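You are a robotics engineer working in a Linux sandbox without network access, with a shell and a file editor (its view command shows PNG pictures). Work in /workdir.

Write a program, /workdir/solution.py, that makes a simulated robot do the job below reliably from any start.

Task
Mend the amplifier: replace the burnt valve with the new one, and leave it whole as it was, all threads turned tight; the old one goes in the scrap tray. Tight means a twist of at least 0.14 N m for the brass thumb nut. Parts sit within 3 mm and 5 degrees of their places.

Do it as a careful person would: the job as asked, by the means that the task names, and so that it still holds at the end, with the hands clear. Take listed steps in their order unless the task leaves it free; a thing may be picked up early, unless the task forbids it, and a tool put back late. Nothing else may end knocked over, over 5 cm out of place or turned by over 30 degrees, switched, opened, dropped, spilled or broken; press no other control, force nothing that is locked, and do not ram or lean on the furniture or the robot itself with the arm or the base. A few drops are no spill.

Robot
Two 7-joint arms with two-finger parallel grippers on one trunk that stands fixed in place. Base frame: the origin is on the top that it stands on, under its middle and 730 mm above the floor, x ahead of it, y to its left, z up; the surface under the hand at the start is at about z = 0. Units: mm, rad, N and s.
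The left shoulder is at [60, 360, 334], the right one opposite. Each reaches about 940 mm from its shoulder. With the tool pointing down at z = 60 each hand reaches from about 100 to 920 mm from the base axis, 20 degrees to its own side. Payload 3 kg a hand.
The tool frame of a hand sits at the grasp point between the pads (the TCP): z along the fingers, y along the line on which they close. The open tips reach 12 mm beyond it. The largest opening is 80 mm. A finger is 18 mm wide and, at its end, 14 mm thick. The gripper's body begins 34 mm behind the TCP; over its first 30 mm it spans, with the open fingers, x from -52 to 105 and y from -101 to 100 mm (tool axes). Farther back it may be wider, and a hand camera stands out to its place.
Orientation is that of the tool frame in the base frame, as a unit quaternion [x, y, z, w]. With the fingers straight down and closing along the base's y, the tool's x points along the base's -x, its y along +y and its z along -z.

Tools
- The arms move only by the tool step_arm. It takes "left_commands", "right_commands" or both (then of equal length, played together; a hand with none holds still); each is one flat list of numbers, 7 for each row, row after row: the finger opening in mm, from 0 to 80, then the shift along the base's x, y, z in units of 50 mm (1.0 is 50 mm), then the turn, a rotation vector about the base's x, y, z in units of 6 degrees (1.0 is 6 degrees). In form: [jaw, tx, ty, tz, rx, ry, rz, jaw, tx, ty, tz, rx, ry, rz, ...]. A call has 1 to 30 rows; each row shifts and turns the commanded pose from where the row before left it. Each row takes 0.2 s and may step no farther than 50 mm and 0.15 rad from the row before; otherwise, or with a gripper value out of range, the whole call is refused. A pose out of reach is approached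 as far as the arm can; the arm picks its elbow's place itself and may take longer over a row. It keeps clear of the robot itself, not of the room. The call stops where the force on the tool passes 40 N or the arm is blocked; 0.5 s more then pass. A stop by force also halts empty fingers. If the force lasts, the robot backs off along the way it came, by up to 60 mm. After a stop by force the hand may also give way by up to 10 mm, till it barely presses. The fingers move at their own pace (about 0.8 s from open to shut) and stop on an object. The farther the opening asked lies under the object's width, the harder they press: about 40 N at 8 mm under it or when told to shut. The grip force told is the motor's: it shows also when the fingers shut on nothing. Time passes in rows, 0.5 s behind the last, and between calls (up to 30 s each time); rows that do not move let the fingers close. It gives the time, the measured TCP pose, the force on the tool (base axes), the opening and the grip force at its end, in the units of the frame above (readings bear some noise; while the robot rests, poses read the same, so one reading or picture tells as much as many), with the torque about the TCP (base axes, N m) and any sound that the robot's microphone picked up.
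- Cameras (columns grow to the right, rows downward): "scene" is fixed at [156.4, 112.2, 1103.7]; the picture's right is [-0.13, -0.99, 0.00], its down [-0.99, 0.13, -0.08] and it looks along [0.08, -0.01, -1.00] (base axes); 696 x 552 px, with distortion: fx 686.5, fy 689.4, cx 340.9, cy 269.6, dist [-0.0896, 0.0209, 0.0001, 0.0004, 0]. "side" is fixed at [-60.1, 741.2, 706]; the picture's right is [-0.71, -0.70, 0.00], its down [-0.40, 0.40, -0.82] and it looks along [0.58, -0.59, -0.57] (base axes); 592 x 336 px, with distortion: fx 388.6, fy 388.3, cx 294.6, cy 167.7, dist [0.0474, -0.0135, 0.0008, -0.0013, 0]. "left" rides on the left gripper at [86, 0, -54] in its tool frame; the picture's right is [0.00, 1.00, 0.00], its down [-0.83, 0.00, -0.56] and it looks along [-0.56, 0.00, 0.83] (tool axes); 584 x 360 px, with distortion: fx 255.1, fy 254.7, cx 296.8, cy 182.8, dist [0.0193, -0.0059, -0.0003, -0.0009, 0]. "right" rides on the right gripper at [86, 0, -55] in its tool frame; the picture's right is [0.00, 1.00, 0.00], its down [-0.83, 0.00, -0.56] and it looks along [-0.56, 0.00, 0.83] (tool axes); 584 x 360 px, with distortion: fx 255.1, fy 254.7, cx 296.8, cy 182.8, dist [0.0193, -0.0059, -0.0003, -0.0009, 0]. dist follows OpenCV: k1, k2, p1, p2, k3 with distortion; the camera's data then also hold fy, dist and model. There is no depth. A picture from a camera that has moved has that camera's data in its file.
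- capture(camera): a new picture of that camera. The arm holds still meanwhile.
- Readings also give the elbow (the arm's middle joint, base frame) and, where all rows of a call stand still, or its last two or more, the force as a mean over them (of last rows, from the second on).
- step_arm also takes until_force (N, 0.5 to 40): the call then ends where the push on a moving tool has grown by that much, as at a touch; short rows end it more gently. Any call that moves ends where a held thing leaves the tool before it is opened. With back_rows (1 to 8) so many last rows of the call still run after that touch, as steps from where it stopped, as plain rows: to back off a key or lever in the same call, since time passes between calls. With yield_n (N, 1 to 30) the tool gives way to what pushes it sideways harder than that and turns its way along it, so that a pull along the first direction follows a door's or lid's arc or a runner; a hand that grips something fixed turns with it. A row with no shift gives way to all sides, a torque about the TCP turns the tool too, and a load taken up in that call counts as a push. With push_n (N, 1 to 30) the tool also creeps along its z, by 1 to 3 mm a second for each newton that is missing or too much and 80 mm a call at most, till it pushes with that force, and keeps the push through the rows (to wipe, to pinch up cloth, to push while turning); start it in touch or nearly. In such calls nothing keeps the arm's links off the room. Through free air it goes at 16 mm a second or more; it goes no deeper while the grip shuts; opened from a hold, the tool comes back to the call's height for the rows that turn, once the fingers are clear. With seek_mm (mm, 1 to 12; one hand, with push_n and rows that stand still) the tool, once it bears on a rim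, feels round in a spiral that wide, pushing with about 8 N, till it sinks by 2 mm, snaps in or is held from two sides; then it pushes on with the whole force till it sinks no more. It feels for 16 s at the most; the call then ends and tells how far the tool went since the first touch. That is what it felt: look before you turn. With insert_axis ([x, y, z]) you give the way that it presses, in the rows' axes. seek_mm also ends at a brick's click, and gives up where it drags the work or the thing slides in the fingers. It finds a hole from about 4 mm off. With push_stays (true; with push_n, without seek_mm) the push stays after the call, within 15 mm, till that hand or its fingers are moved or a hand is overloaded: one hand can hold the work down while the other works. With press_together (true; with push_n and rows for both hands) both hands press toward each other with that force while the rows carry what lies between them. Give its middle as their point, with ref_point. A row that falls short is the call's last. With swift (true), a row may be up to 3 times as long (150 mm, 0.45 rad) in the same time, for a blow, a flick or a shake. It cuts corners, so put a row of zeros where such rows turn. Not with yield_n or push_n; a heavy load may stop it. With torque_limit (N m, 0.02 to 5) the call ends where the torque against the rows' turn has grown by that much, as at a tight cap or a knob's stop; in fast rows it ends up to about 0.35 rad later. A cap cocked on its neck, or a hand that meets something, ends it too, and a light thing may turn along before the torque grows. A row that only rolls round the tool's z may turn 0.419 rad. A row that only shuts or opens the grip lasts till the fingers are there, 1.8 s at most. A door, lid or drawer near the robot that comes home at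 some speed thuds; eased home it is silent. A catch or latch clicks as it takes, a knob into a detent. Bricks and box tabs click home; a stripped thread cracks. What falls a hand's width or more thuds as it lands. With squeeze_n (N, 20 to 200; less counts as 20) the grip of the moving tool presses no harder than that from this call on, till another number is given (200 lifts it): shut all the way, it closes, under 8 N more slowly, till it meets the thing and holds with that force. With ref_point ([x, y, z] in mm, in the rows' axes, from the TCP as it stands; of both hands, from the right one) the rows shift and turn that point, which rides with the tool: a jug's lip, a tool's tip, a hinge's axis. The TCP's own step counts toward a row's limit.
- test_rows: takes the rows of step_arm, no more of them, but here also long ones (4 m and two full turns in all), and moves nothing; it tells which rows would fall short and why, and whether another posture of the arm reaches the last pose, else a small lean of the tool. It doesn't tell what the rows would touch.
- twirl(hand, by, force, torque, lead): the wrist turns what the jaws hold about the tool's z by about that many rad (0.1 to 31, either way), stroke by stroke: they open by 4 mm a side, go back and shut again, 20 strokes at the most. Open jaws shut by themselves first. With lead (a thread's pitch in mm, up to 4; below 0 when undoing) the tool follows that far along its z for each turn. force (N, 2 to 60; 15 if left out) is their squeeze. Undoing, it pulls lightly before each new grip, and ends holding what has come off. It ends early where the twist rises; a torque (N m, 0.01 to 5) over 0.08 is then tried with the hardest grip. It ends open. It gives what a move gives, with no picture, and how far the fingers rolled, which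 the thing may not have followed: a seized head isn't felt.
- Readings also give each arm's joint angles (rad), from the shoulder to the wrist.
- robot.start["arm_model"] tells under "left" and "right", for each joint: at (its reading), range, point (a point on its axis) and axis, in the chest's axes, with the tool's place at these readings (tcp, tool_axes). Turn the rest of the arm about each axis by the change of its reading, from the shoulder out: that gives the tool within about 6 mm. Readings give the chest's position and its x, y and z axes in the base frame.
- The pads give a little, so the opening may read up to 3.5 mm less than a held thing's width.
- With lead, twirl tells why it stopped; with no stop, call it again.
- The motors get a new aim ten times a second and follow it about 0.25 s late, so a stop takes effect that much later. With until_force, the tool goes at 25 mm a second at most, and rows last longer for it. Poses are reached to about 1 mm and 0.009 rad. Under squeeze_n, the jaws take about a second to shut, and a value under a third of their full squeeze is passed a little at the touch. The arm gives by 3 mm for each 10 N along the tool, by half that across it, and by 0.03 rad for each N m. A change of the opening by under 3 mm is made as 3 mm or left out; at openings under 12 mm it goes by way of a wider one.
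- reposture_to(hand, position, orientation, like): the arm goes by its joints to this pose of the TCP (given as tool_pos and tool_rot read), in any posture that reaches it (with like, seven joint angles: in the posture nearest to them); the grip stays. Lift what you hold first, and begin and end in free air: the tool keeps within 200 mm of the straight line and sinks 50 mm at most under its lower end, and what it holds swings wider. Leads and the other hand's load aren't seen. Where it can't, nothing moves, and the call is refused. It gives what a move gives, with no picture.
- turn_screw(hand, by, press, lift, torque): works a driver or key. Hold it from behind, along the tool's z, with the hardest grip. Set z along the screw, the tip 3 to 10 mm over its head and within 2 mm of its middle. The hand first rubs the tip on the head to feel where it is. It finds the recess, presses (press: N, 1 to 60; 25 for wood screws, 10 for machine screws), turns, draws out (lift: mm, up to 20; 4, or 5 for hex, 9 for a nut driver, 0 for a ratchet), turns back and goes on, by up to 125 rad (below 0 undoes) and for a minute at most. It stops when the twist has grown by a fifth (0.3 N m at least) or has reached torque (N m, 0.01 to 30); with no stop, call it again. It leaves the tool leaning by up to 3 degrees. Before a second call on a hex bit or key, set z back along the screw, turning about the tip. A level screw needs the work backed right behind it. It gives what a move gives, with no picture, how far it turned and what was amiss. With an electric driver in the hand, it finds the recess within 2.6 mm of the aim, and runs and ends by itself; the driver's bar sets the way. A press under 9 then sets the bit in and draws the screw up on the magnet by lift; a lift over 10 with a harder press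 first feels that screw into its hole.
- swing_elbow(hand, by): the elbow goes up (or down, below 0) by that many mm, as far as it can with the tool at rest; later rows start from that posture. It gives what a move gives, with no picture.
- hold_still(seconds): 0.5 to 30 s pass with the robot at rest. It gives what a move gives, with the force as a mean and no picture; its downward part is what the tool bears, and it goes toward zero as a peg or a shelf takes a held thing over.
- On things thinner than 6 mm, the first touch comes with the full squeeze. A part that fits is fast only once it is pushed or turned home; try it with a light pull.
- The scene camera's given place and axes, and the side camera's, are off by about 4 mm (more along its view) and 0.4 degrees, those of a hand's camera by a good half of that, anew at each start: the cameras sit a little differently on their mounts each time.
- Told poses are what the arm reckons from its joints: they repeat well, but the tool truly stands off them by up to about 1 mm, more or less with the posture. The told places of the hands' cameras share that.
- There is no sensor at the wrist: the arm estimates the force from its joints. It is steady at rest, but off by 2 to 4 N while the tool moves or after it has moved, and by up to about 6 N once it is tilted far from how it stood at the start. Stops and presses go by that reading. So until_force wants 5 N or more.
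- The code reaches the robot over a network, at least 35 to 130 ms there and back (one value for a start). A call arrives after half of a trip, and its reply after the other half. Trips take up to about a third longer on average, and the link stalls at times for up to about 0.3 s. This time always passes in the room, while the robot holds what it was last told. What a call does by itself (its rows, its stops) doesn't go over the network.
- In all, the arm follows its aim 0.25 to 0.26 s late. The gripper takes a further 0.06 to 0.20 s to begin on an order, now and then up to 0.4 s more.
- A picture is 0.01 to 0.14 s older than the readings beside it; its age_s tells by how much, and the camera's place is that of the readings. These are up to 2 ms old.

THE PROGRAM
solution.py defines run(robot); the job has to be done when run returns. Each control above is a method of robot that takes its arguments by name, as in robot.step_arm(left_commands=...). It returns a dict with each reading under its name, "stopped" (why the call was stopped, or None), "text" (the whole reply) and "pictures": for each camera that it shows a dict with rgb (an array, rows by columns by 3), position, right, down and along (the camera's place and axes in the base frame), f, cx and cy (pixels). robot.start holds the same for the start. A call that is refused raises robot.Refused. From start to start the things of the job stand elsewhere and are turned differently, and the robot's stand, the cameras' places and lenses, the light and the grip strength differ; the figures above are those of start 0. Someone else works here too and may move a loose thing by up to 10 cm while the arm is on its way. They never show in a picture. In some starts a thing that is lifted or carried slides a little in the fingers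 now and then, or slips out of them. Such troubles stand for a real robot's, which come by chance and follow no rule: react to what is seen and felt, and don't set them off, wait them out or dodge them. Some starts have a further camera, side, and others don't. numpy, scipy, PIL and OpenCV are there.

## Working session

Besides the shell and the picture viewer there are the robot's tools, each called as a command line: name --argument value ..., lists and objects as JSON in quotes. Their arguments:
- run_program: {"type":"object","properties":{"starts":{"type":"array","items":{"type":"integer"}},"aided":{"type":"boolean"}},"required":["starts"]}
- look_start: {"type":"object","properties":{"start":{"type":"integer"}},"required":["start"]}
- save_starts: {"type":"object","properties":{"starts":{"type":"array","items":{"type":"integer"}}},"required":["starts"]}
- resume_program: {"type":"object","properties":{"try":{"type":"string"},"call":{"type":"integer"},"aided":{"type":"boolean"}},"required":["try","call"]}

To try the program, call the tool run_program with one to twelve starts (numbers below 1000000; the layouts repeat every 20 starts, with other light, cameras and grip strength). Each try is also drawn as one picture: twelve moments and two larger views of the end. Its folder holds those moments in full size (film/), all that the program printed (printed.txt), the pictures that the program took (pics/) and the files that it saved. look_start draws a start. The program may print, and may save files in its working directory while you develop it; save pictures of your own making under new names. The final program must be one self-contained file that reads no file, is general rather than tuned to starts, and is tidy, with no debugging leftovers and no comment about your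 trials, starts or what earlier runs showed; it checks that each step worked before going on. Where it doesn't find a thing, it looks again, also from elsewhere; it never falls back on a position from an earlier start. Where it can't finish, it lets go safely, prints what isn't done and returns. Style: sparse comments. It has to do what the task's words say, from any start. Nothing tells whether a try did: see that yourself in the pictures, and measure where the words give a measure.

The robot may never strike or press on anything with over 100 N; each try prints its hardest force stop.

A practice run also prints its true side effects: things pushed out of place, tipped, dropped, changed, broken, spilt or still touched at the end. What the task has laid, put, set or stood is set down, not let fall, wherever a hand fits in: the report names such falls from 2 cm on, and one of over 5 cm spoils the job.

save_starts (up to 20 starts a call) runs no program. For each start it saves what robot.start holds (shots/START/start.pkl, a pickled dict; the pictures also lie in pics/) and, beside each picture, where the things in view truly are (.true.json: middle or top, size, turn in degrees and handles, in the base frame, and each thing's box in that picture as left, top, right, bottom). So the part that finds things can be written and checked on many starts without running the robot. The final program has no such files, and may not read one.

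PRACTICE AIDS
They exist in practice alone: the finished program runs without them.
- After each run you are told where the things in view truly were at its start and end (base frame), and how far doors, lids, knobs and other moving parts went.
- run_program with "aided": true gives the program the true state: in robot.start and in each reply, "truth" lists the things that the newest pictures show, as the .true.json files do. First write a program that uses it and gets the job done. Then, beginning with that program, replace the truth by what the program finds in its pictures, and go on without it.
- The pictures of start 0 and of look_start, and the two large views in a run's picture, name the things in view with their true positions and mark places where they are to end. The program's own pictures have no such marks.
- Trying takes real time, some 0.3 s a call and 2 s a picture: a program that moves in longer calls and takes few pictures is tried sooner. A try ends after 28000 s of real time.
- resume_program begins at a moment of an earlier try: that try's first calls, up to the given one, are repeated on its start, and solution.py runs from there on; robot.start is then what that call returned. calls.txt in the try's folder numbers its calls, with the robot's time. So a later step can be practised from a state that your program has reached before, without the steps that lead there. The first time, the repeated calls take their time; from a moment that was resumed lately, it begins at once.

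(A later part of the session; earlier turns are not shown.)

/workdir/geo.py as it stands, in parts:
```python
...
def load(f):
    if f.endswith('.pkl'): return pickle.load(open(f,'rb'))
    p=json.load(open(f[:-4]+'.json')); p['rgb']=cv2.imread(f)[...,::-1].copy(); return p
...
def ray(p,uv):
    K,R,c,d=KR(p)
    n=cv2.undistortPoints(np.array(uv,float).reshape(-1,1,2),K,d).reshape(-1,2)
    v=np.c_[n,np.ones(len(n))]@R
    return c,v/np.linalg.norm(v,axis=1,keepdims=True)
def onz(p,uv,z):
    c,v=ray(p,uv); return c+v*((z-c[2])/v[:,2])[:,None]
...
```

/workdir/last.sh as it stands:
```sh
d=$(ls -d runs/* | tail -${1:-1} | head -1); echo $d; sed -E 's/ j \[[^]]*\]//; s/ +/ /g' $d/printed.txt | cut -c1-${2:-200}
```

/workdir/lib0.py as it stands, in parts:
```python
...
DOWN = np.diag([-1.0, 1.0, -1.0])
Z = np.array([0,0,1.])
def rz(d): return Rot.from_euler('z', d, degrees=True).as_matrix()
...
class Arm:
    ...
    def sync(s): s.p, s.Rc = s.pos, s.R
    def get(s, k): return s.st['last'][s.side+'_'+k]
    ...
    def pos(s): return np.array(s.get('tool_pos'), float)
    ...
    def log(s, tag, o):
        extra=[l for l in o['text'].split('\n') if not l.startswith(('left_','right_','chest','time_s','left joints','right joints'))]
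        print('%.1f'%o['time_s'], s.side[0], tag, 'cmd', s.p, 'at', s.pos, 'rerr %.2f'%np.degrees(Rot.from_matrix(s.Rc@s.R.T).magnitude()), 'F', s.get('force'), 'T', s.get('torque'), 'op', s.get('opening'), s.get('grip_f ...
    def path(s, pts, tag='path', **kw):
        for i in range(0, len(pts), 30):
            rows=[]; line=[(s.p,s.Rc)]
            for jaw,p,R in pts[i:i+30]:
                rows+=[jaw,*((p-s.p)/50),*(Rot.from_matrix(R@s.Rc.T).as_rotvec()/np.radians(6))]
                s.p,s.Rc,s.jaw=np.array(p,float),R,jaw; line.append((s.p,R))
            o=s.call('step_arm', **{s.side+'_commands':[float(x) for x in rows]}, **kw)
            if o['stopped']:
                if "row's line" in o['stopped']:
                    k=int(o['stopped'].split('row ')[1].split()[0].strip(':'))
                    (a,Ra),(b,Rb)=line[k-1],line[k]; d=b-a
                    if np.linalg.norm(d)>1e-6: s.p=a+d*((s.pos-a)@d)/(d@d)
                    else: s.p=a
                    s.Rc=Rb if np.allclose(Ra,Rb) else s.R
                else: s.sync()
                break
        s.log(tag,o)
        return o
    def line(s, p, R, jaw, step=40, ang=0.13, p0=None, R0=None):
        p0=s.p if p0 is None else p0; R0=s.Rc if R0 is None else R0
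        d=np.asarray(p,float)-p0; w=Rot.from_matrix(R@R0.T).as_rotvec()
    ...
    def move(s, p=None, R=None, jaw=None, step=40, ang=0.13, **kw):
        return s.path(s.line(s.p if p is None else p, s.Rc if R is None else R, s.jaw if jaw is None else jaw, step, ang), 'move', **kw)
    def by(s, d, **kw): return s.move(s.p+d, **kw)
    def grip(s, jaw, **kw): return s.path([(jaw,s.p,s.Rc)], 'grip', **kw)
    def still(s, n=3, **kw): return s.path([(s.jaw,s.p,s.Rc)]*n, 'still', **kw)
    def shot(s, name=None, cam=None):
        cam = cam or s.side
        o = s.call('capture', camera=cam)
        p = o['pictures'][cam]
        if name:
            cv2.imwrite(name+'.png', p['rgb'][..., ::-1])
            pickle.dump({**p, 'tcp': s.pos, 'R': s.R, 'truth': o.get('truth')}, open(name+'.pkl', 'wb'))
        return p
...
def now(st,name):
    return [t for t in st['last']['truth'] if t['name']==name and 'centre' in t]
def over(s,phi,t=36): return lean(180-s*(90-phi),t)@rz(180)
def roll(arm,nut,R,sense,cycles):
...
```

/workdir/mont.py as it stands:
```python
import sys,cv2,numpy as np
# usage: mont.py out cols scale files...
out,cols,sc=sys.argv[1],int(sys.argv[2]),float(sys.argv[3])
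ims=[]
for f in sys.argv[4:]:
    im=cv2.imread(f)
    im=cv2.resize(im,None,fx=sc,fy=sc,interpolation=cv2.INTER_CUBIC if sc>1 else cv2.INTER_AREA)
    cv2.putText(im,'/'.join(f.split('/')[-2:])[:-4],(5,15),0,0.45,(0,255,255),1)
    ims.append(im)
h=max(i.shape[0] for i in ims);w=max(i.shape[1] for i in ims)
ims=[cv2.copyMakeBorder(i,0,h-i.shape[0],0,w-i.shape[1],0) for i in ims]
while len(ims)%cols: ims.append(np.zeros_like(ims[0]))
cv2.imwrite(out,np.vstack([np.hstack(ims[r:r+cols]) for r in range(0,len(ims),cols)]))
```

View /workdir/v/a.png

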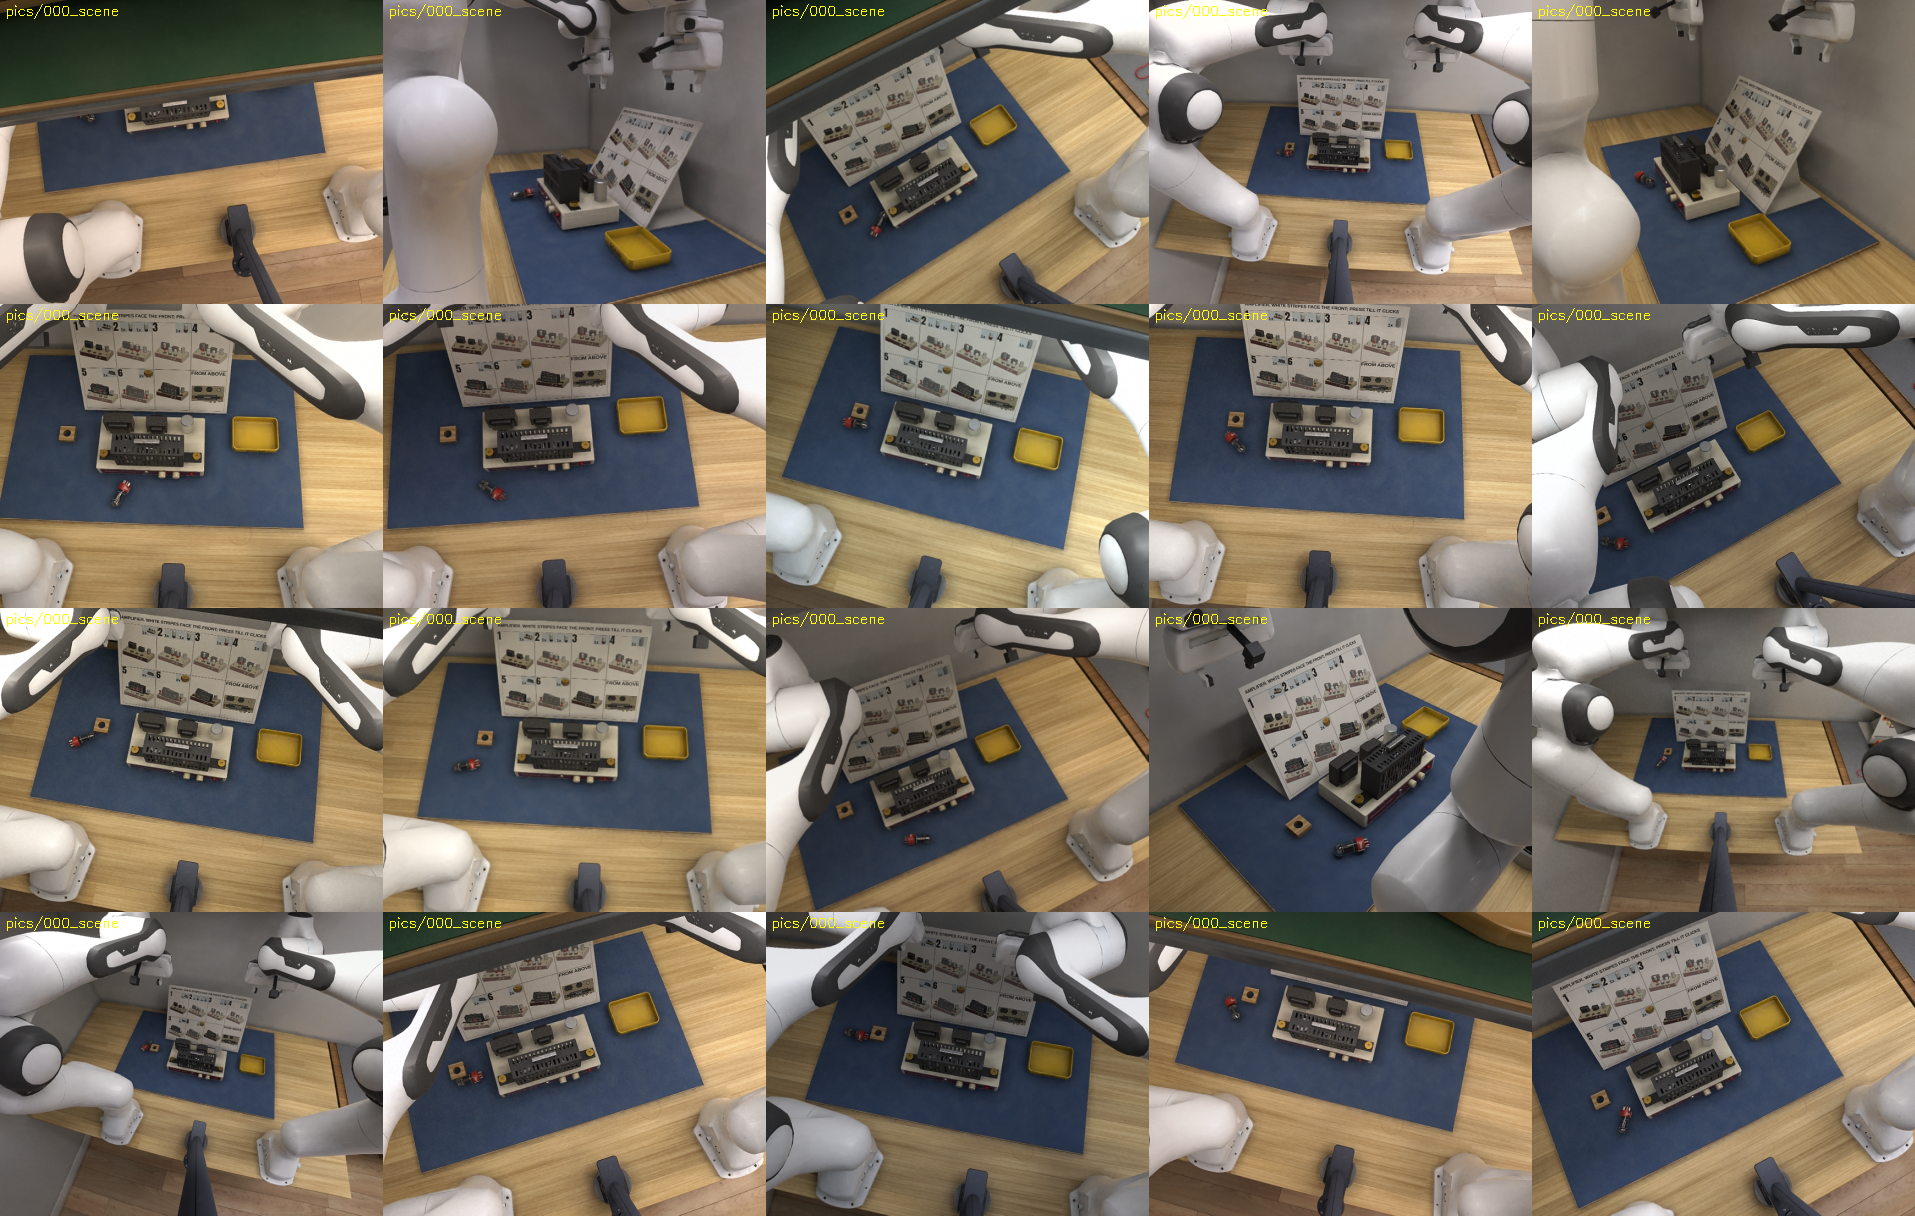

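View /workdir/v/c.png

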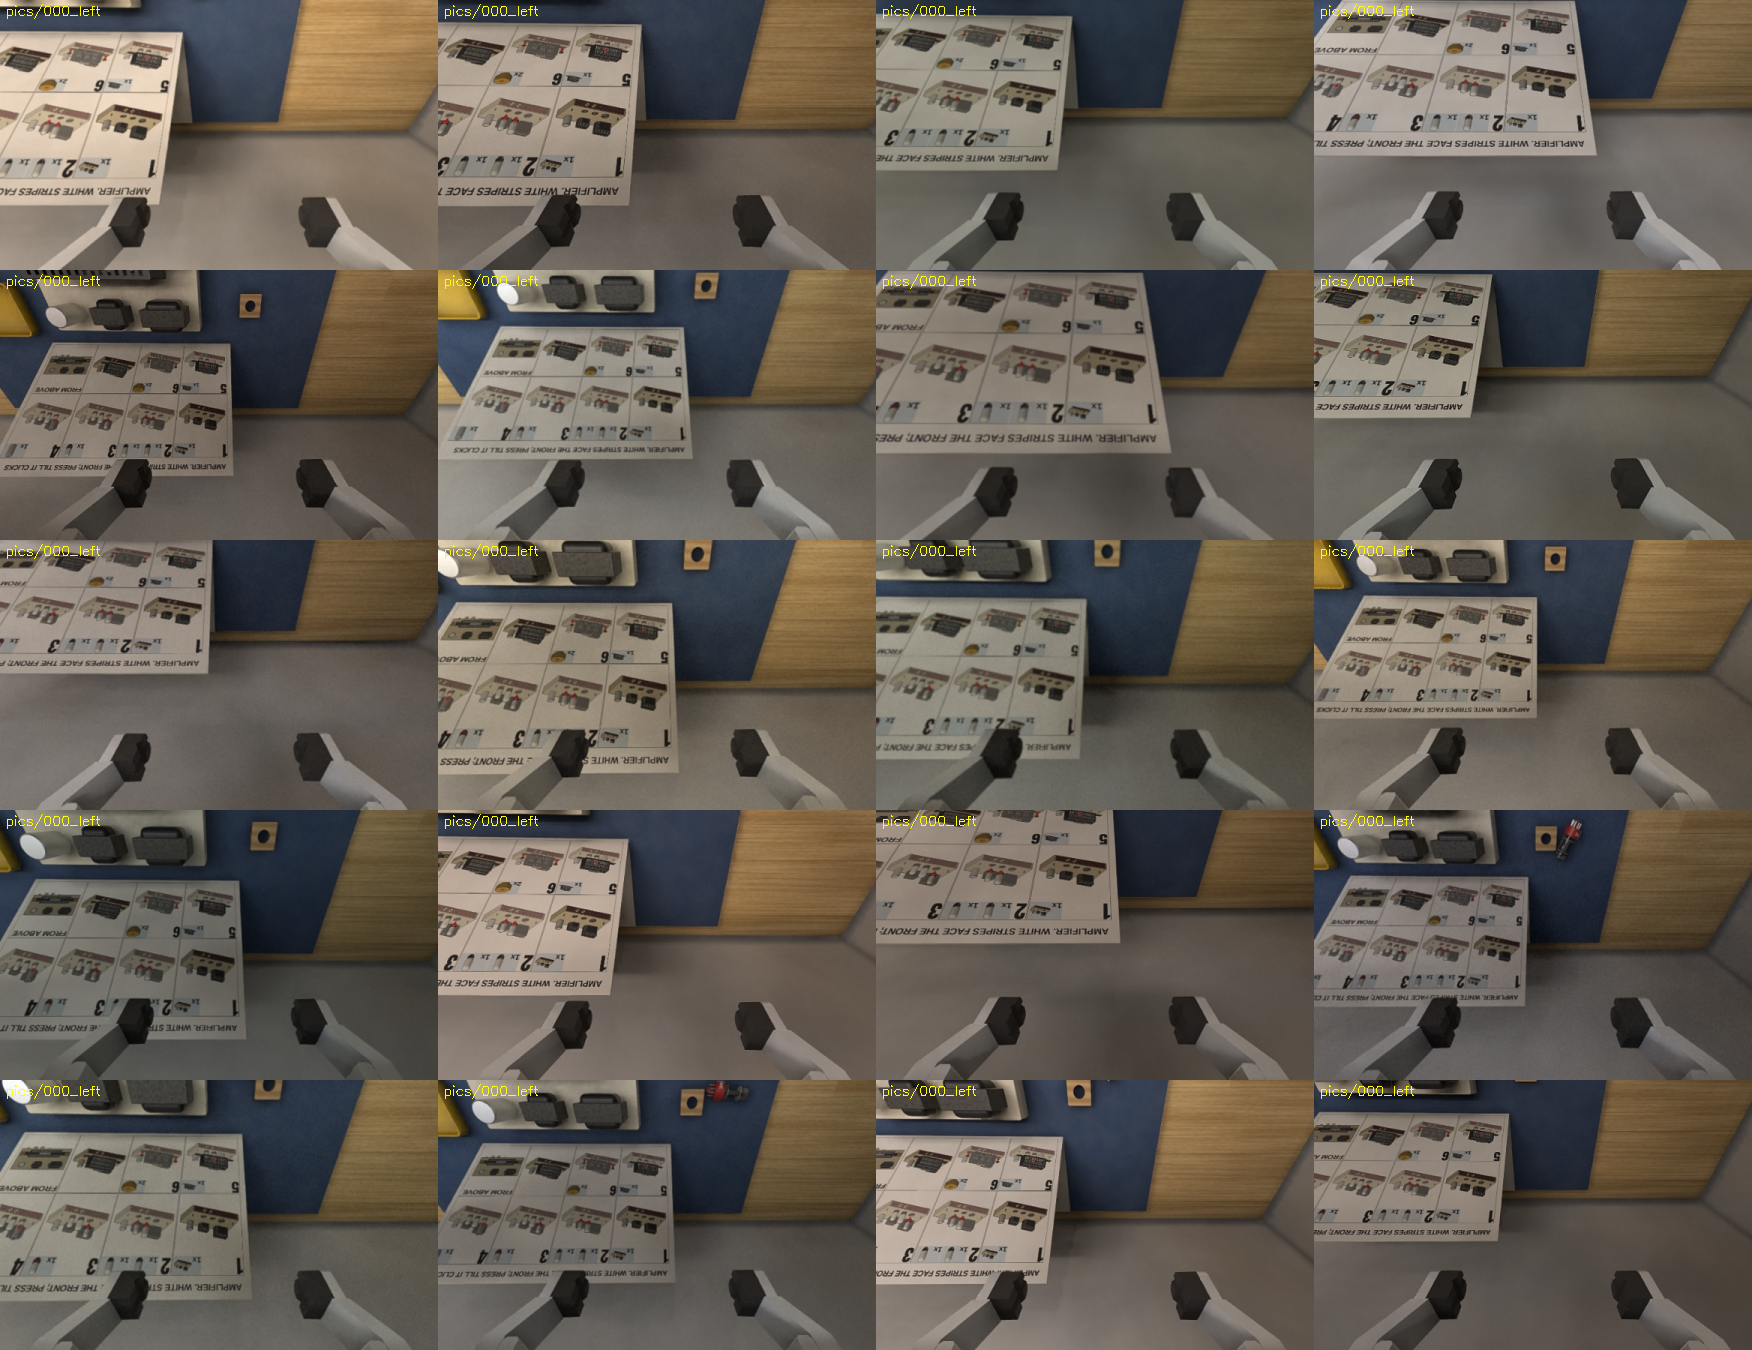

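```bash
cd /workdir; cat > /tmp/a.py <<'E'
from geo import *
np.set_printoptions(precision=0,suppress=True)
def P(s,c): return load(f'shots/{s}/pics/000_{c}.png')
for s,(u,v) in {0:(406,130),3:(1718-1314,118),4:(392,412-270),18:(1270-876,1213-1080),19:(1700-1314,1197-1080)}.items():
    p=P(s,'left'); print(s,onz(p,[(u/.75,v/.75)],0))
for s in (0,2,16,18,19,7):
    p=P(s,'scene'); print(s,p['position'])
E
PYTHONPATH=. python3 /tmp/a.py; python3 mont.py v/a.png 3 0.9 shots/{0,2,16,18,19,7}/pics/000_scene.png
```

```text
Traceback (most recent call last):
  File "/tmp/a.py", line 1, in <module>
    from geo import *
  File "/workdir/geo.py", line 1, in <module>
    import numpy as np, cv2, pickle, json
ModuleNotFoundError: No module named 'cv2'
```

View /workdir/v/a.png

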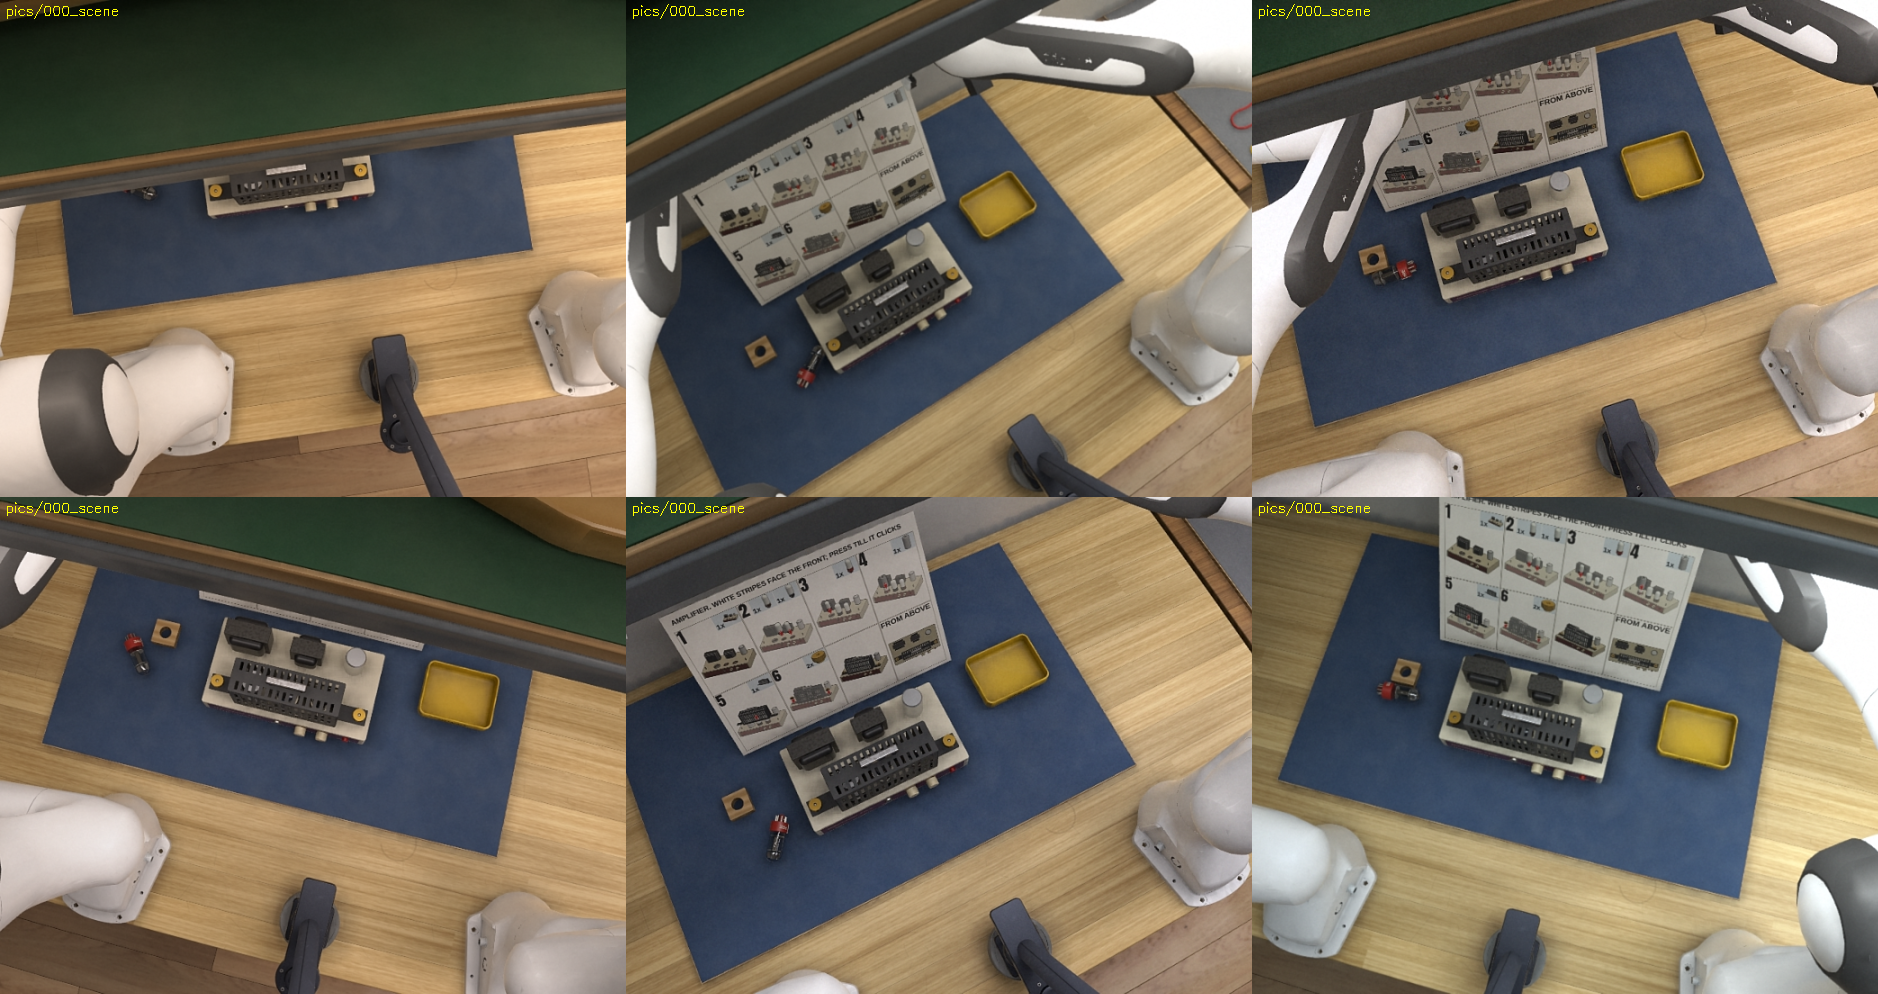

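```bash
cd /workdir; cat > t.py <<'E'
from geo import *
np.set_printoptions(precision=0,suppress=True)
def P(s,c): return load(f'shots/{s}/pics/000_{c}.png')
for s,(u,v) in {0:(406,130),3:(1718-1314,118),4:(392,412-270),18:(1270-876,1213-1080),19:(1700-1314,1197-1080)}.items():
    p=P(s,'left'); print(s,onz(p,[(u/.75,v/.75)],0))
A=[];b=[]
for s,(u,v) in {0:(400,145),2:(900-626,73),16:(1600-1252,43),18:(200,588-497),19:(800-626,552-497),7:(1600-1252,523-497)}.items():
    p=P(s,'scene'); c,d=ray(p,[(u/.9,v/.9)]); d=d[0]; print(s,c,[ (c+d*(z-c[2])/d[2])[0].round() for z in (700,750,800,850,900)])
E
python3 t.py
```

```text
0 [[732. 877.   0.]]
3 [[759. 637.   0.]]
4 [[718. 784.   0.]]
18 [[715. 891.   0.]]
19 [[724. 830.   0.]]
0 [ 156.  112. 1104.] [np.float64(244.0), np.float64(233.0), np.float64(222.0), np.float64(212.0), np.float64(201.0)]
2 [  96.  153. 1061.] [np.float64(349.0), np.float64(314.0), np.float64(279.0), np.float64(244.0), np.float64(209.0)]
16 [ 111.   78. 1075.] [np.float64(324.0), np.float64(295.0), np.float64(267.0), np.float64(239.0), np.float64(210.0)]
18 [ 138.   40. 1092.] [np.float64(281.0), np.float64(263.0), np.float64(245.0), np.float64(226.0), np.float64(208.0)]
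19 [  84.  122. 1079.] [np.float64(358.0), np.float64(322.0), np.float64(286.0), np.float64(250.0), np.float64(214.0)]
7 [  89.  -52. 1081.] [np.float64(352.0), np.float64(318.0), np.float64(283.0), np.float64(249.0), np.float64(214.0)]
```

```bash
cd /workdir; python3 - <<'E'
s=open('lib0.py').read()
s=s.replace("""                else: s.sync()
                break
        s.log(tag,o)
        return o""","""                else: s.sync()
                break
            if 'out of reach' in o['text']: s.sync(); break
        s.log(tag,o)
        if 'out of reach' in o['text'] or (o['stopped'] and not ({'until_force','torque_limit','seek_mm','push_n'}&set(kw))): raise SystemExit('halt')
        return o""")
s=s.replace("""'j', np.array(s.get('joint angles')), extra if extra else '')""","""'j', np.array(s.get('joint angles')), [e for e in extra if not e.startswith('stops so')] or '')""")
s=s.replace("        print('%.1f'%o['time_s']","        if not QUIET[0] or extra: print('%.1f'%o['time_s']")
s=s.replace("Z = np.array([0,0,1.])","Z = np.array([0,0,1.]); QUIET=[False]")
open('lib0.py','w').write(s)
E
cat > body.py <<'E'
def run(robot):
    st = {'last': dict(robot.start)}
    L, Rr = Arm(robot,'left',st), Arm(robot,'right',st)
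    y0=125
    def nuts(): print('NUT',[(t['centre'],t['yaw']) for t in now(st,'brass thumb nut')])
    def park(arm,s,zz):
        arm.by(Z*14)
        spot=np.array([384,y0+s*131,zz-8])
        arm.move([*spot[:2],arm.p[2]],step=15); arm.move(spot+Z*5,step=10); arm.move(spot-Z*3,until_force=5,step=4); arm.shot(f'p{s}a'); arm.grip(28); arm.shot(f'p{s}b'); arm.by(Z*40); arm.shot(f'p{s}c'); nuts()
        arm.by(Z*100); arm.shot(f'p{s}d')
    park(Rr,1,84.2)
    Rr.move([400,y0,330],DOWN,jaw=80); Rr.move([400,-300,400]); Rr.move([389,-550,430])
    arm,s=L,-1
    nut = np.array([352.5,y0+s*124,80.5])
    arm.move([400,y0,330], DOWN)
    arm.move(nut+[0,0,150], over(s,35)); arm.shot(f'n{s}_150')
    arm.move(nut+[0,0,40], over(s,35),jaw=32); arm.shot(f'n{s}_40')
    arm.move(nut, over(s,35), step=10); arm.shot(f'n{s}_0')
    arm.move(nut, over(s,50)); arm.shot(f'n{s}_a')
    arm.grip(0,squeeze_n=35); arm.move(nut, over(s,20),ang=.07); arm.shot(f'n{s}_b'); nuts()
    QUIET[0]=True
    for it in range(9):
        roll(arm,nut,over(s,25),1,6); nut[2]=min(84.5,nut[2]+.9)
        arm.shot(f'r{s}_{it}'); nuts()
        if it>=3:
            arm.grip(0,squeeze_n=25); z0=arm.pos[2]; arm.by(Z*3)
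            if arm.pos[2]-z0>2: break
            arm.move(nut)
    QUIET[0]=False
    park(arm,s,z0)
    R=rz(90)@DOWN
    L.move([400,y0,330],DOWN,jaw=40); L.shot('c00'); L.move([352,y0,260],R,jaw=40); L.shot('c0'); L.move([352,y0,200]); L.shot('c1'); L.move([352,y0,171],step=10); L.shot('c2')
    L.grip(0,squeeze_n=200); L.shot('c3'); L.by(Z*20,step=5); L.still(); L.shot('c3b'); L.by(Z*85,step=15); L.shot('c4'); L.shot('c4s','side')
E
cat lib0.py body.py > solution.py
```

```text
(no output)
```

resume_program --try "010_start0" --call 69 --aided true

```text
start 0: the program crashed; ended at 96 s after 12 calls; force stops 0; side effects: none; picture: runs/011_start0/film.png
truly, at the start (base frame, mm): valve cage middle [352.0, 125.0, 117.0], turned -90.0 degrees; new valve middle [389.0, 397.0, 25.0], turned -123.0 degrees; output valve middle [352.0, 125.0, 93.0], turned -90.0 degrees; rectifier valve middle [352.0, 69.0, 90.0], turned -90.0 degrees; valve shield middle [352.0, 181.0, 98.0], turned -90.0 degrees; brass thumb nut middle [352.0, 249.0, 70.0], turned -90.0 degrees; brass thumb nut middle [352.0, 1.0, 70.0], turned -90.0 degrees; scrap tray top [439.0, -165.0, 14.0], turned -90.0 degrees; leaflet middle [604.0, 125.0, 143.0], turned -90.0 degrees; scrap tray middle [439.0, -165.0, 24.0], turned -90.0 degrees; amplifier chassis middle [385.0, 125.0, 66.0], turned -90.0 degrees
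truly, at the end (base frame, mm): valve cage middle [353.0, 125.0, 117.0], turned -90.0 degrees; new valve middle [389.0, 397.0, 25.0], turned -123.0 degrees; output valve middle [353.0, 125.0, 93.0], turned -90.0 degrees; rectifier valve middle [353.0, 69.0, 90.0], turned -90.0 degrees; valve shield middle [353.0, 181.0, 98.0], turned -90.0 degrees; brass thumb nut middle [386.0, 256.0, 67.0], turned -8.0 degrees; scrap tray top [439.0, -165.0, 14.0], turned -90.0 degrees; amplifier chassis middle [386.0, 125.0, 66.0], turned -90.0 degrees; blue job board middle [440.0, 125.0, 13.0], turned -90.0 degrees; leaflet middle [604.0, 125.0, 143.0], turned -90.0 degrees
87.2 r move cmd [352.7 249.4 100.4] at [354.1 249.4 101.3] rerr 0.26 F [0.7, -0.1, 0.5] T [0.14, -0.04, -0.02] op 20.8 23.4 j [ 1.03  1.03  0.35  1.1  -0.69  1.6  -0.53] 
88.5 r move cmd [384.  256.  100.4] at [385.  256.  101.5] rerr 0.44 F [-0.4, 1.6, -1.0] T [-0.32, -0.12, -0.13] op 20.8 23.6 j [ 1.04  1.11  0.32  0.94 -0.7   1.64 -0.6 ] 
89.4 r move cmd [384.  256.   81.2] at [385.1 256.2  82.1] rerr 0.44 F [0.6, 0.1, 0.3] T [-0.07, -0.01, 0.05] op 20.8 23.0 j [ 1.05  1.15  0.31  0.92 -0.7   1.62 -0.59] 
90.6 r move cmd [384.  256.   78.2] at [385.1 256.1  78.2] rerr 0.44 F [0.9, 0.3, 1.6] T [-0.01, 0.0, 0.04] op 20.8 23.0 j [ 1.05  1.16  0.31  0.92 -0.7   1.62 -0.59] ["stopped in row 2 (right hand): the force on the tool changed by as much as was asked; the commanded pose now lies on the row's line, as far along as the tool got"]
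92.1 r grip cmd [384.  256.   78.2] at [385.  256.1  78.2] rerr 0.40 F [0.3, -0.1, 1.1] T [0.21, -0.03, 0.04] op 27.9 0.2 j [ 1.05  1.16  0.31  0.92 -0.7   1.62 -0.59] 
93.1 r move cmd [384.  256.  118.2] at [385.3 256.3 118.1] rerr 0.44 F [1.0, 1.3, 1.8] T [0.03, -0.01, -0.08] op 27.7 0.0 j [ 1.05  1.09  0.32  0.94 -0.69  1.66 -0.61] 
NUT [([386.0, 256.0, 67.0], -8.0), ([353.0, 1.0, 70.0], -90.0)]
94.3 r move cmd [384.  256.  218.2] at [385.5 256.5 218.1] rerr 0.36 F [2.4, 2.1, 0.3] T [-0.11, 0.11, -0.12] op 27.7 0.0 j [ 1.06  0.98  0.32  0.88 -0.67  1.81 -0.69] 
95.5 r move cmd [386.6 241.  231.2] at [386.6 241.  231.2] rerr 0.00 F [0.1, -0.5, -0.4] T [0.09, 0.02, 0.02] op 79.8 0.1 j [ 1.01  0.9   0.32  0.97 -0.58  1.79 -0.46] ['right hand out of reach, approached as far as the arm can: row 3 (row 3: the arm would meet the other arm; short by 11.0 mm and 0.122 rad)']
halt
```

```bash
cd /workdir; tail -5 runs/011_start0/calls.txt; python3 - <<'E'
s=open('body.py').read()
s=s.replace("    park(Rr,1,84.2)\n","    L.move([340,y0+520,450],DOWN)\n").replace("[389,-550,430]","[400,-520,430]")
open('body.py','w').write(s)
E
cat lib0.py body.py > solution.py
```

```text
77 93.1 s step_arm
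78 93.1 s capture
79 94.3 s step_arm
80 94.4 s capture
81 95.5 s step_arm
```

resume_program --try "011_start0" --call 80 --aided true

```text
start 0: the program ran to its end; ended at 189 s after 68 calls; force stops 0; side effects: valve cage is still touched; picture: runs/012_start0/film.png
truly, at the start (base frame, mm): valve cage middle [352.0, 125.0, 117.0], turned -90.0 degrees; new valve middle [389.0, 397.0, 25.0], turned -123.0 degrees; output valve middle [352.0, 125.0, 93.0], turned -90.0 degrees; rectifier valve middle [352.0, 69.0, 90.0], turned -90.0 degrees; valve shield middle [352.0, 181.0, 98.0], turned -90.0 degrees; brass thumb nut middle [352.0, 249.0, 70.0], turned -90.0 degrees; brass thumb nut middle [352.0, 1.0, 70.0], turned -90.0 degrees; scrap tray top [439.0, -165.0, 14.0], turned -90.0 degrees; leaflet middle [604.0, 125.0, 143.0], turned -90.0 degrees; scrap tray middle [439.0, -165.0, 24.0], turned -90.0 degrees; amplifier chassis middle [385.0, 125.0, 66.0], turned -90.0 degrees
truly, at the end (base frame, mm): valve cage middle [352.0, 125.0, 222.0], turned -90.0 degrees; new valve middle [389.0, 397.0, 25.0], turned -123.0 degrees; output valve middle [353.0, 125.0, 93.0], turned -90.0 degrees; rectifier valve middle [353.0, 69.0, 90.0], turned -90.0 degrees; valve shield middle [353.0, 181.0, 98.0], turned -90.0 degrees; brass thumb nut middle [386.0, 256.0, 67.0], turned -8.0 degrees; brass thumb nut middle [383.0, -6.0, 67.0], turned -67.0 degrees; scrap tray top [439.0, -165.0, 14.0], turned -90.0 degrees; amplifier chassis middle [386.0, 125.0, 66.0], turned -90.0 degrees; blue job board middle [440.0, 125.0, 13.0], turned -90.0 degrees; leaflet middle [604.0, 125.0, 143.0], turned -90.0 degrees; scrap tray middle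 [439.0, -165.0, 24.0], turned -90.0 degrees
 -0.12, -0.02] op 21.2 23.2 j [ 0.38  0.5   0.65  2.14 -0.88  1.21 -0.39] 
168.6 l move cmd [384.   -6.   81.5] at [383.9  -5.2  81.8] rerr 0.13 F [-1.1, 0.7, 3.5] T [-0.21, 0.05, 0.17] op 21.2 23.7 j [ 0.4   0.55  0.62  2.13 -0.91  1.19 -0.36] 
169.7 l move cmd [384.   -6.   77.8] at [383.9  -5.2  77.8] rerr 0.17 F [-0.5, -2.3, 2.7] T [0.18, 0.16, 0.24] op 21.2 23.9 j [ 0.4   0.56  0.62  2.13 -0.92  1.19 -0.35] ["stopped in row 2 (left hand): the force on the tool changed by as much as was asked; the commanded pose now lies on the row's line, as far along as the tool got"]
171.2 l grip cmd [384.   -6.   77.8] at [384.   -5.2  77.9] rerr 0.17 F [-0.5, -1.7, 1.8] T [0.12, 0.04, 0.17] op 28.1 0.1 j [ 0.4   0.56  0.62  2.13 -0.92  1.19 -0.35] 
172.1 l move cmd [384.   -6.  117.8] at [384.   -4.4 117.9] rerr 0.13 F [-1.5, 0.0, -0.6] T [-0.05, -0.04, 0.11] op 28.1 0.0 j [ 0.37  0.46  0.66  2.15 -0.85  1.22 -0.42] 
NUT [([386.0, 256.0, 67.0], -8.0), ([383.0, -6.0, 67.0], -67.0)]
173.3 l move cmd [384.   -6.  217.8] at [384.   -4.8 218.1] rerr 0.24 F [-0.4, -0.1, 0.6] T [0.02, 0.07, 0.03] op 28.1 0.1 j [ 0.32  0.23  0.73  2.15 -0.67  1.32 -0.59] 
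177.2 l move cmd [400. 125. 330.] at [399.5 126.2 330.1] rerr 0.36 F [0.8, -1.7, -4.0] T [0.27, 0.15, -0.06] op 40.1 0.1 j [ 0.07 -0.47  0.5   2.49  0.24  1.07  0.41] 
180.4 l move cmd [352. 125. 260.] at [352.1 126.3 259.7] rerr 0.30 F [1.3, -2.8, -1.2] T [0.37, 0.2, 0.05] op 40.1 0.0 j [-0.15 -0.62  0.83  2.69  0.54  0.98  1.83] 
181.4 l move cmd [352. 125. 200.] at [351.9 125.9 200. ] rerr 0.30 F [-0.2, -2.8, -0.1] T [0.28, 0.08, 0.11] op 40.1 0.1 j [-0.2  -0.47  0.95  2.75  0.56  0.76  1.84] 
182.7 l move cmd [352. 125. 171.] at [352.  126.3 170.9] rerr 0.30 F [1.2, -3.1, 1.7] T [0.32, 0.12, 0.11] op 40.1 0.0 j [-0.25 -0.37  1.02  2.77  0.53  0.64  1.86] 
183.9 l grip cmd [352. 125. 171.] at [352.1 126.3 170.9] rerr 0.30 F [1.9, -2.9, 1.5] T [0.33, 0.14, 0.07] op 11.8 39.8 j [-0.25 -0.36  1.02  2.77  0.53  0.64  1.86] 
185.4 l move cmd [352. 125. 191.] at [351.8 126.6 190.6] rerr 0.30 F [1.0, -1.0, -6.1] T [0.2, 0.18, -0.03] op 11.8 39.6 j [-0.21 -0.44  0.97  2.76  0.55  0.72  1.85] 
186.5 l still cmd [352. 125. 191.] at [351.9 126.6 190.5] rerr 0.30 F [1.0, -1.0, -6.1] T [0.19, 0.18, -0.03] op 11.8 39.9 j [-0.21 -0.44  0.97  2.76  0.55  0.72  1.85] 
188.3 l move cmd [352. 125. 276.] at [351.9 126.6 275.9] rerr 0.30 F [2.1, -1.3, -5.3] T [0.18, 0.32, -0.03] op 11.8 39.7 j [-0.13 -0.65  0.79  2.67  0.52  1.03  1.83]
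```

```bash
cd /workdir; ./last.sh 1 150 | head -28; python3 mont.py v/a.png 3 1 runs/011_start0/p1{a,b,c}.png runs/012_start0/{p-1b,c00,c0,c1,c2,c3,c3b,c4,c4s}.png; tail -3 runs/012_start0/calls.txt
```

```text
runs/012_start0
96.1 l move cmd [340. 645. 450.] at [339.3 645. 450.3] rerr 0.11 F [0.3, -3.5, -1.8] T [0.51, 0.01, 0.03] op 80.0 0.1 
99.9 r move cmd [400. 125. 330.] at [399.4 125. 329.6] rerr 0.36 F [0.7, 1.4, 1.3] T [-0.03, 0.07, 0.02] op 79.8 0.0 
103.4 r move cmd [ 400. -300. 400.] at [ 399.6 -299.7 400.1] rerr 0.28 F [2.5, 0.8, 1.3] T [0.16, 0.14, 0.13] op 79.8 0.0 
105.2 r move cmd [ 400. -520. 430.] at [ 399.6 -519.5 430.4] rerr 0.50 F [-0.6, 0.9, 0.6] T [0.07, -0.14, -0.01] op 79.8 0.0 
108.7 l move cmd [400. 125. 330.] at [399.3 125.4 329.3] rerr 0.16 F [-0.6, 0.4, -2.2] T [-0.02, 0.12, 0.0] op 80.0 0.0 
112.9 l move cmd [352.5 1. 230.5] at [353.1 1.2 231.3] rerr 0.16 F [-1.4, 0.3, 1.7] T [0.0, 0.0, 0.17] op 80.0 0.0 
114.1 l move cmd [352.5 1. 120.5] at [352.6 1.2 120.1] rerr 0.40 F [-2.1, -0.6, 2.5] T [-0.04, -0.06, 0.22] op 31.5 0.0 
115.6 l move cmd [352.5 1. 80.5] at [352.5 1.2 80.5] rerr 0.19 F [-1.1, -0.9, 3.5] T [0.03, -0.02, 0.26] op 31.5 0.1 
116.8 l move cmd [352.5 1. 80.5] at [352.8 1.7 80.3] rerr 0.17 F [-0.6, 1.0, 0.8] T [0.01, 0.04, 0.12] op 31.5 0.2 
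118.1 l grip cmd [352.5 1. 80.5] at [353.3 1.1 80.4] rerr 0.17 F [0.2, 0.2, 0.4] T [0.0, -0.07, -0.08] op 21.0 30.6 
120.2 l move cmd [352.5 1. 80.5] at [352.9 1.5 80.4] rerr 0.44 F [-1.3, 0.1, 1.4] T [0.11, -0.06, 0.08] op 21.0 30.8 
NUT [([386.0, 256.0, 67.0], -8.0), ([353.0, 1.0, 70.0], -60.0)]
NUT [([386.0, 256.0, 67.0], -8.0), ([353.0, 1.0, 71.0], 54.0)]
NUT [([386.0, 256.0, 67.0], -8.0), ([353.0, 1.0, 72.0], -171.0)]
NUT [([386.0, 256.0, 67.0], -8.0), ([353.0, 1.0, 73.0], -59.0)]
NUT [([386.0, 256.0, 67.0], -8.0), ([353.0, 1.0, 74.0], 8.0)]
NUT [([386.0, 256.0, 67.0], -8.0), ([352.0, 1.0, 75.0], -67.0)]
166.4 l move cmd [352.5 1. 101.1] at [352.6 2.1 101.5] rerr 0.13 F [-1.4, -0.1, -1.1] T [0.16, -0.08, 0.06] op 21.2 23.7 
167.6 l move cmd [384. -6. 101.1] at [384.2 -4.2 101.1] rerr 0.17 F [-3.1, -0.4, 2.5] T [-0.27, -0.12, -0.02] op 21.2 23.2 
168.6 l move cmd [384. -6. 81.5] at [383.9 -5.2 81.8] rerr 0.13 F [-1.1, 0.7, 3.5] T [-0.21, 0.05, 0.17] op 21.2 23.7 
169.7 l move cmd [384. -6. 77.8] at [383.9 -5.2 77.8] rerr 0.17 F [-0.5, -2.3, 2.7] T [0.18, 0.16, 0.24] op 21.2 23.9 ["stopped in row 2 (left hand): 
171.2 l grip cmd [384. -6. 77.8] at [384. -5.2 77.9] rerr 0.17 F [-0.5, -1.7, 1.8] T [0.12, 0.04, 0.17] op 28.1 0.1 
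172.1 l move cmd [384. -6. 117.8] at [384. -4.4 117.9] rerr 0.13 F [-1.5, 0.0, -0.6] T [-0.05, -0.04, 0.11] op 28.1 0.0 
NUT [([386.0, 256.0, 67.0], -8.0), ([383.0, -6.0, 67.0], -67.0)]
173.3 l move cmd [384. -6. 217.8] at [384. -4.8 218.1] rerr 0.24 F [-0.4, -0.1, 0.6] T [0.02, 0.07, 0.03] op 28.1 0.1 
177.2 l move cmd [400. 125. 330.] at [399.5 126.2 330.1] rerr 0.36 F [0.8, -1.7, -4.0] T [0.27, 0.15, -0.06] op 40.1 0.1 
180.4 l move cmd [352. 125. 260.] at [352.1 126.3 259.7] rerr 0.30 F [1.3, -2.8, -1.2] T [0.37, 0.2, 0.05] op 40.1 0.0 
146 188.3 s step_arm
147 188.4 s capture
148 188.5 s capture
```

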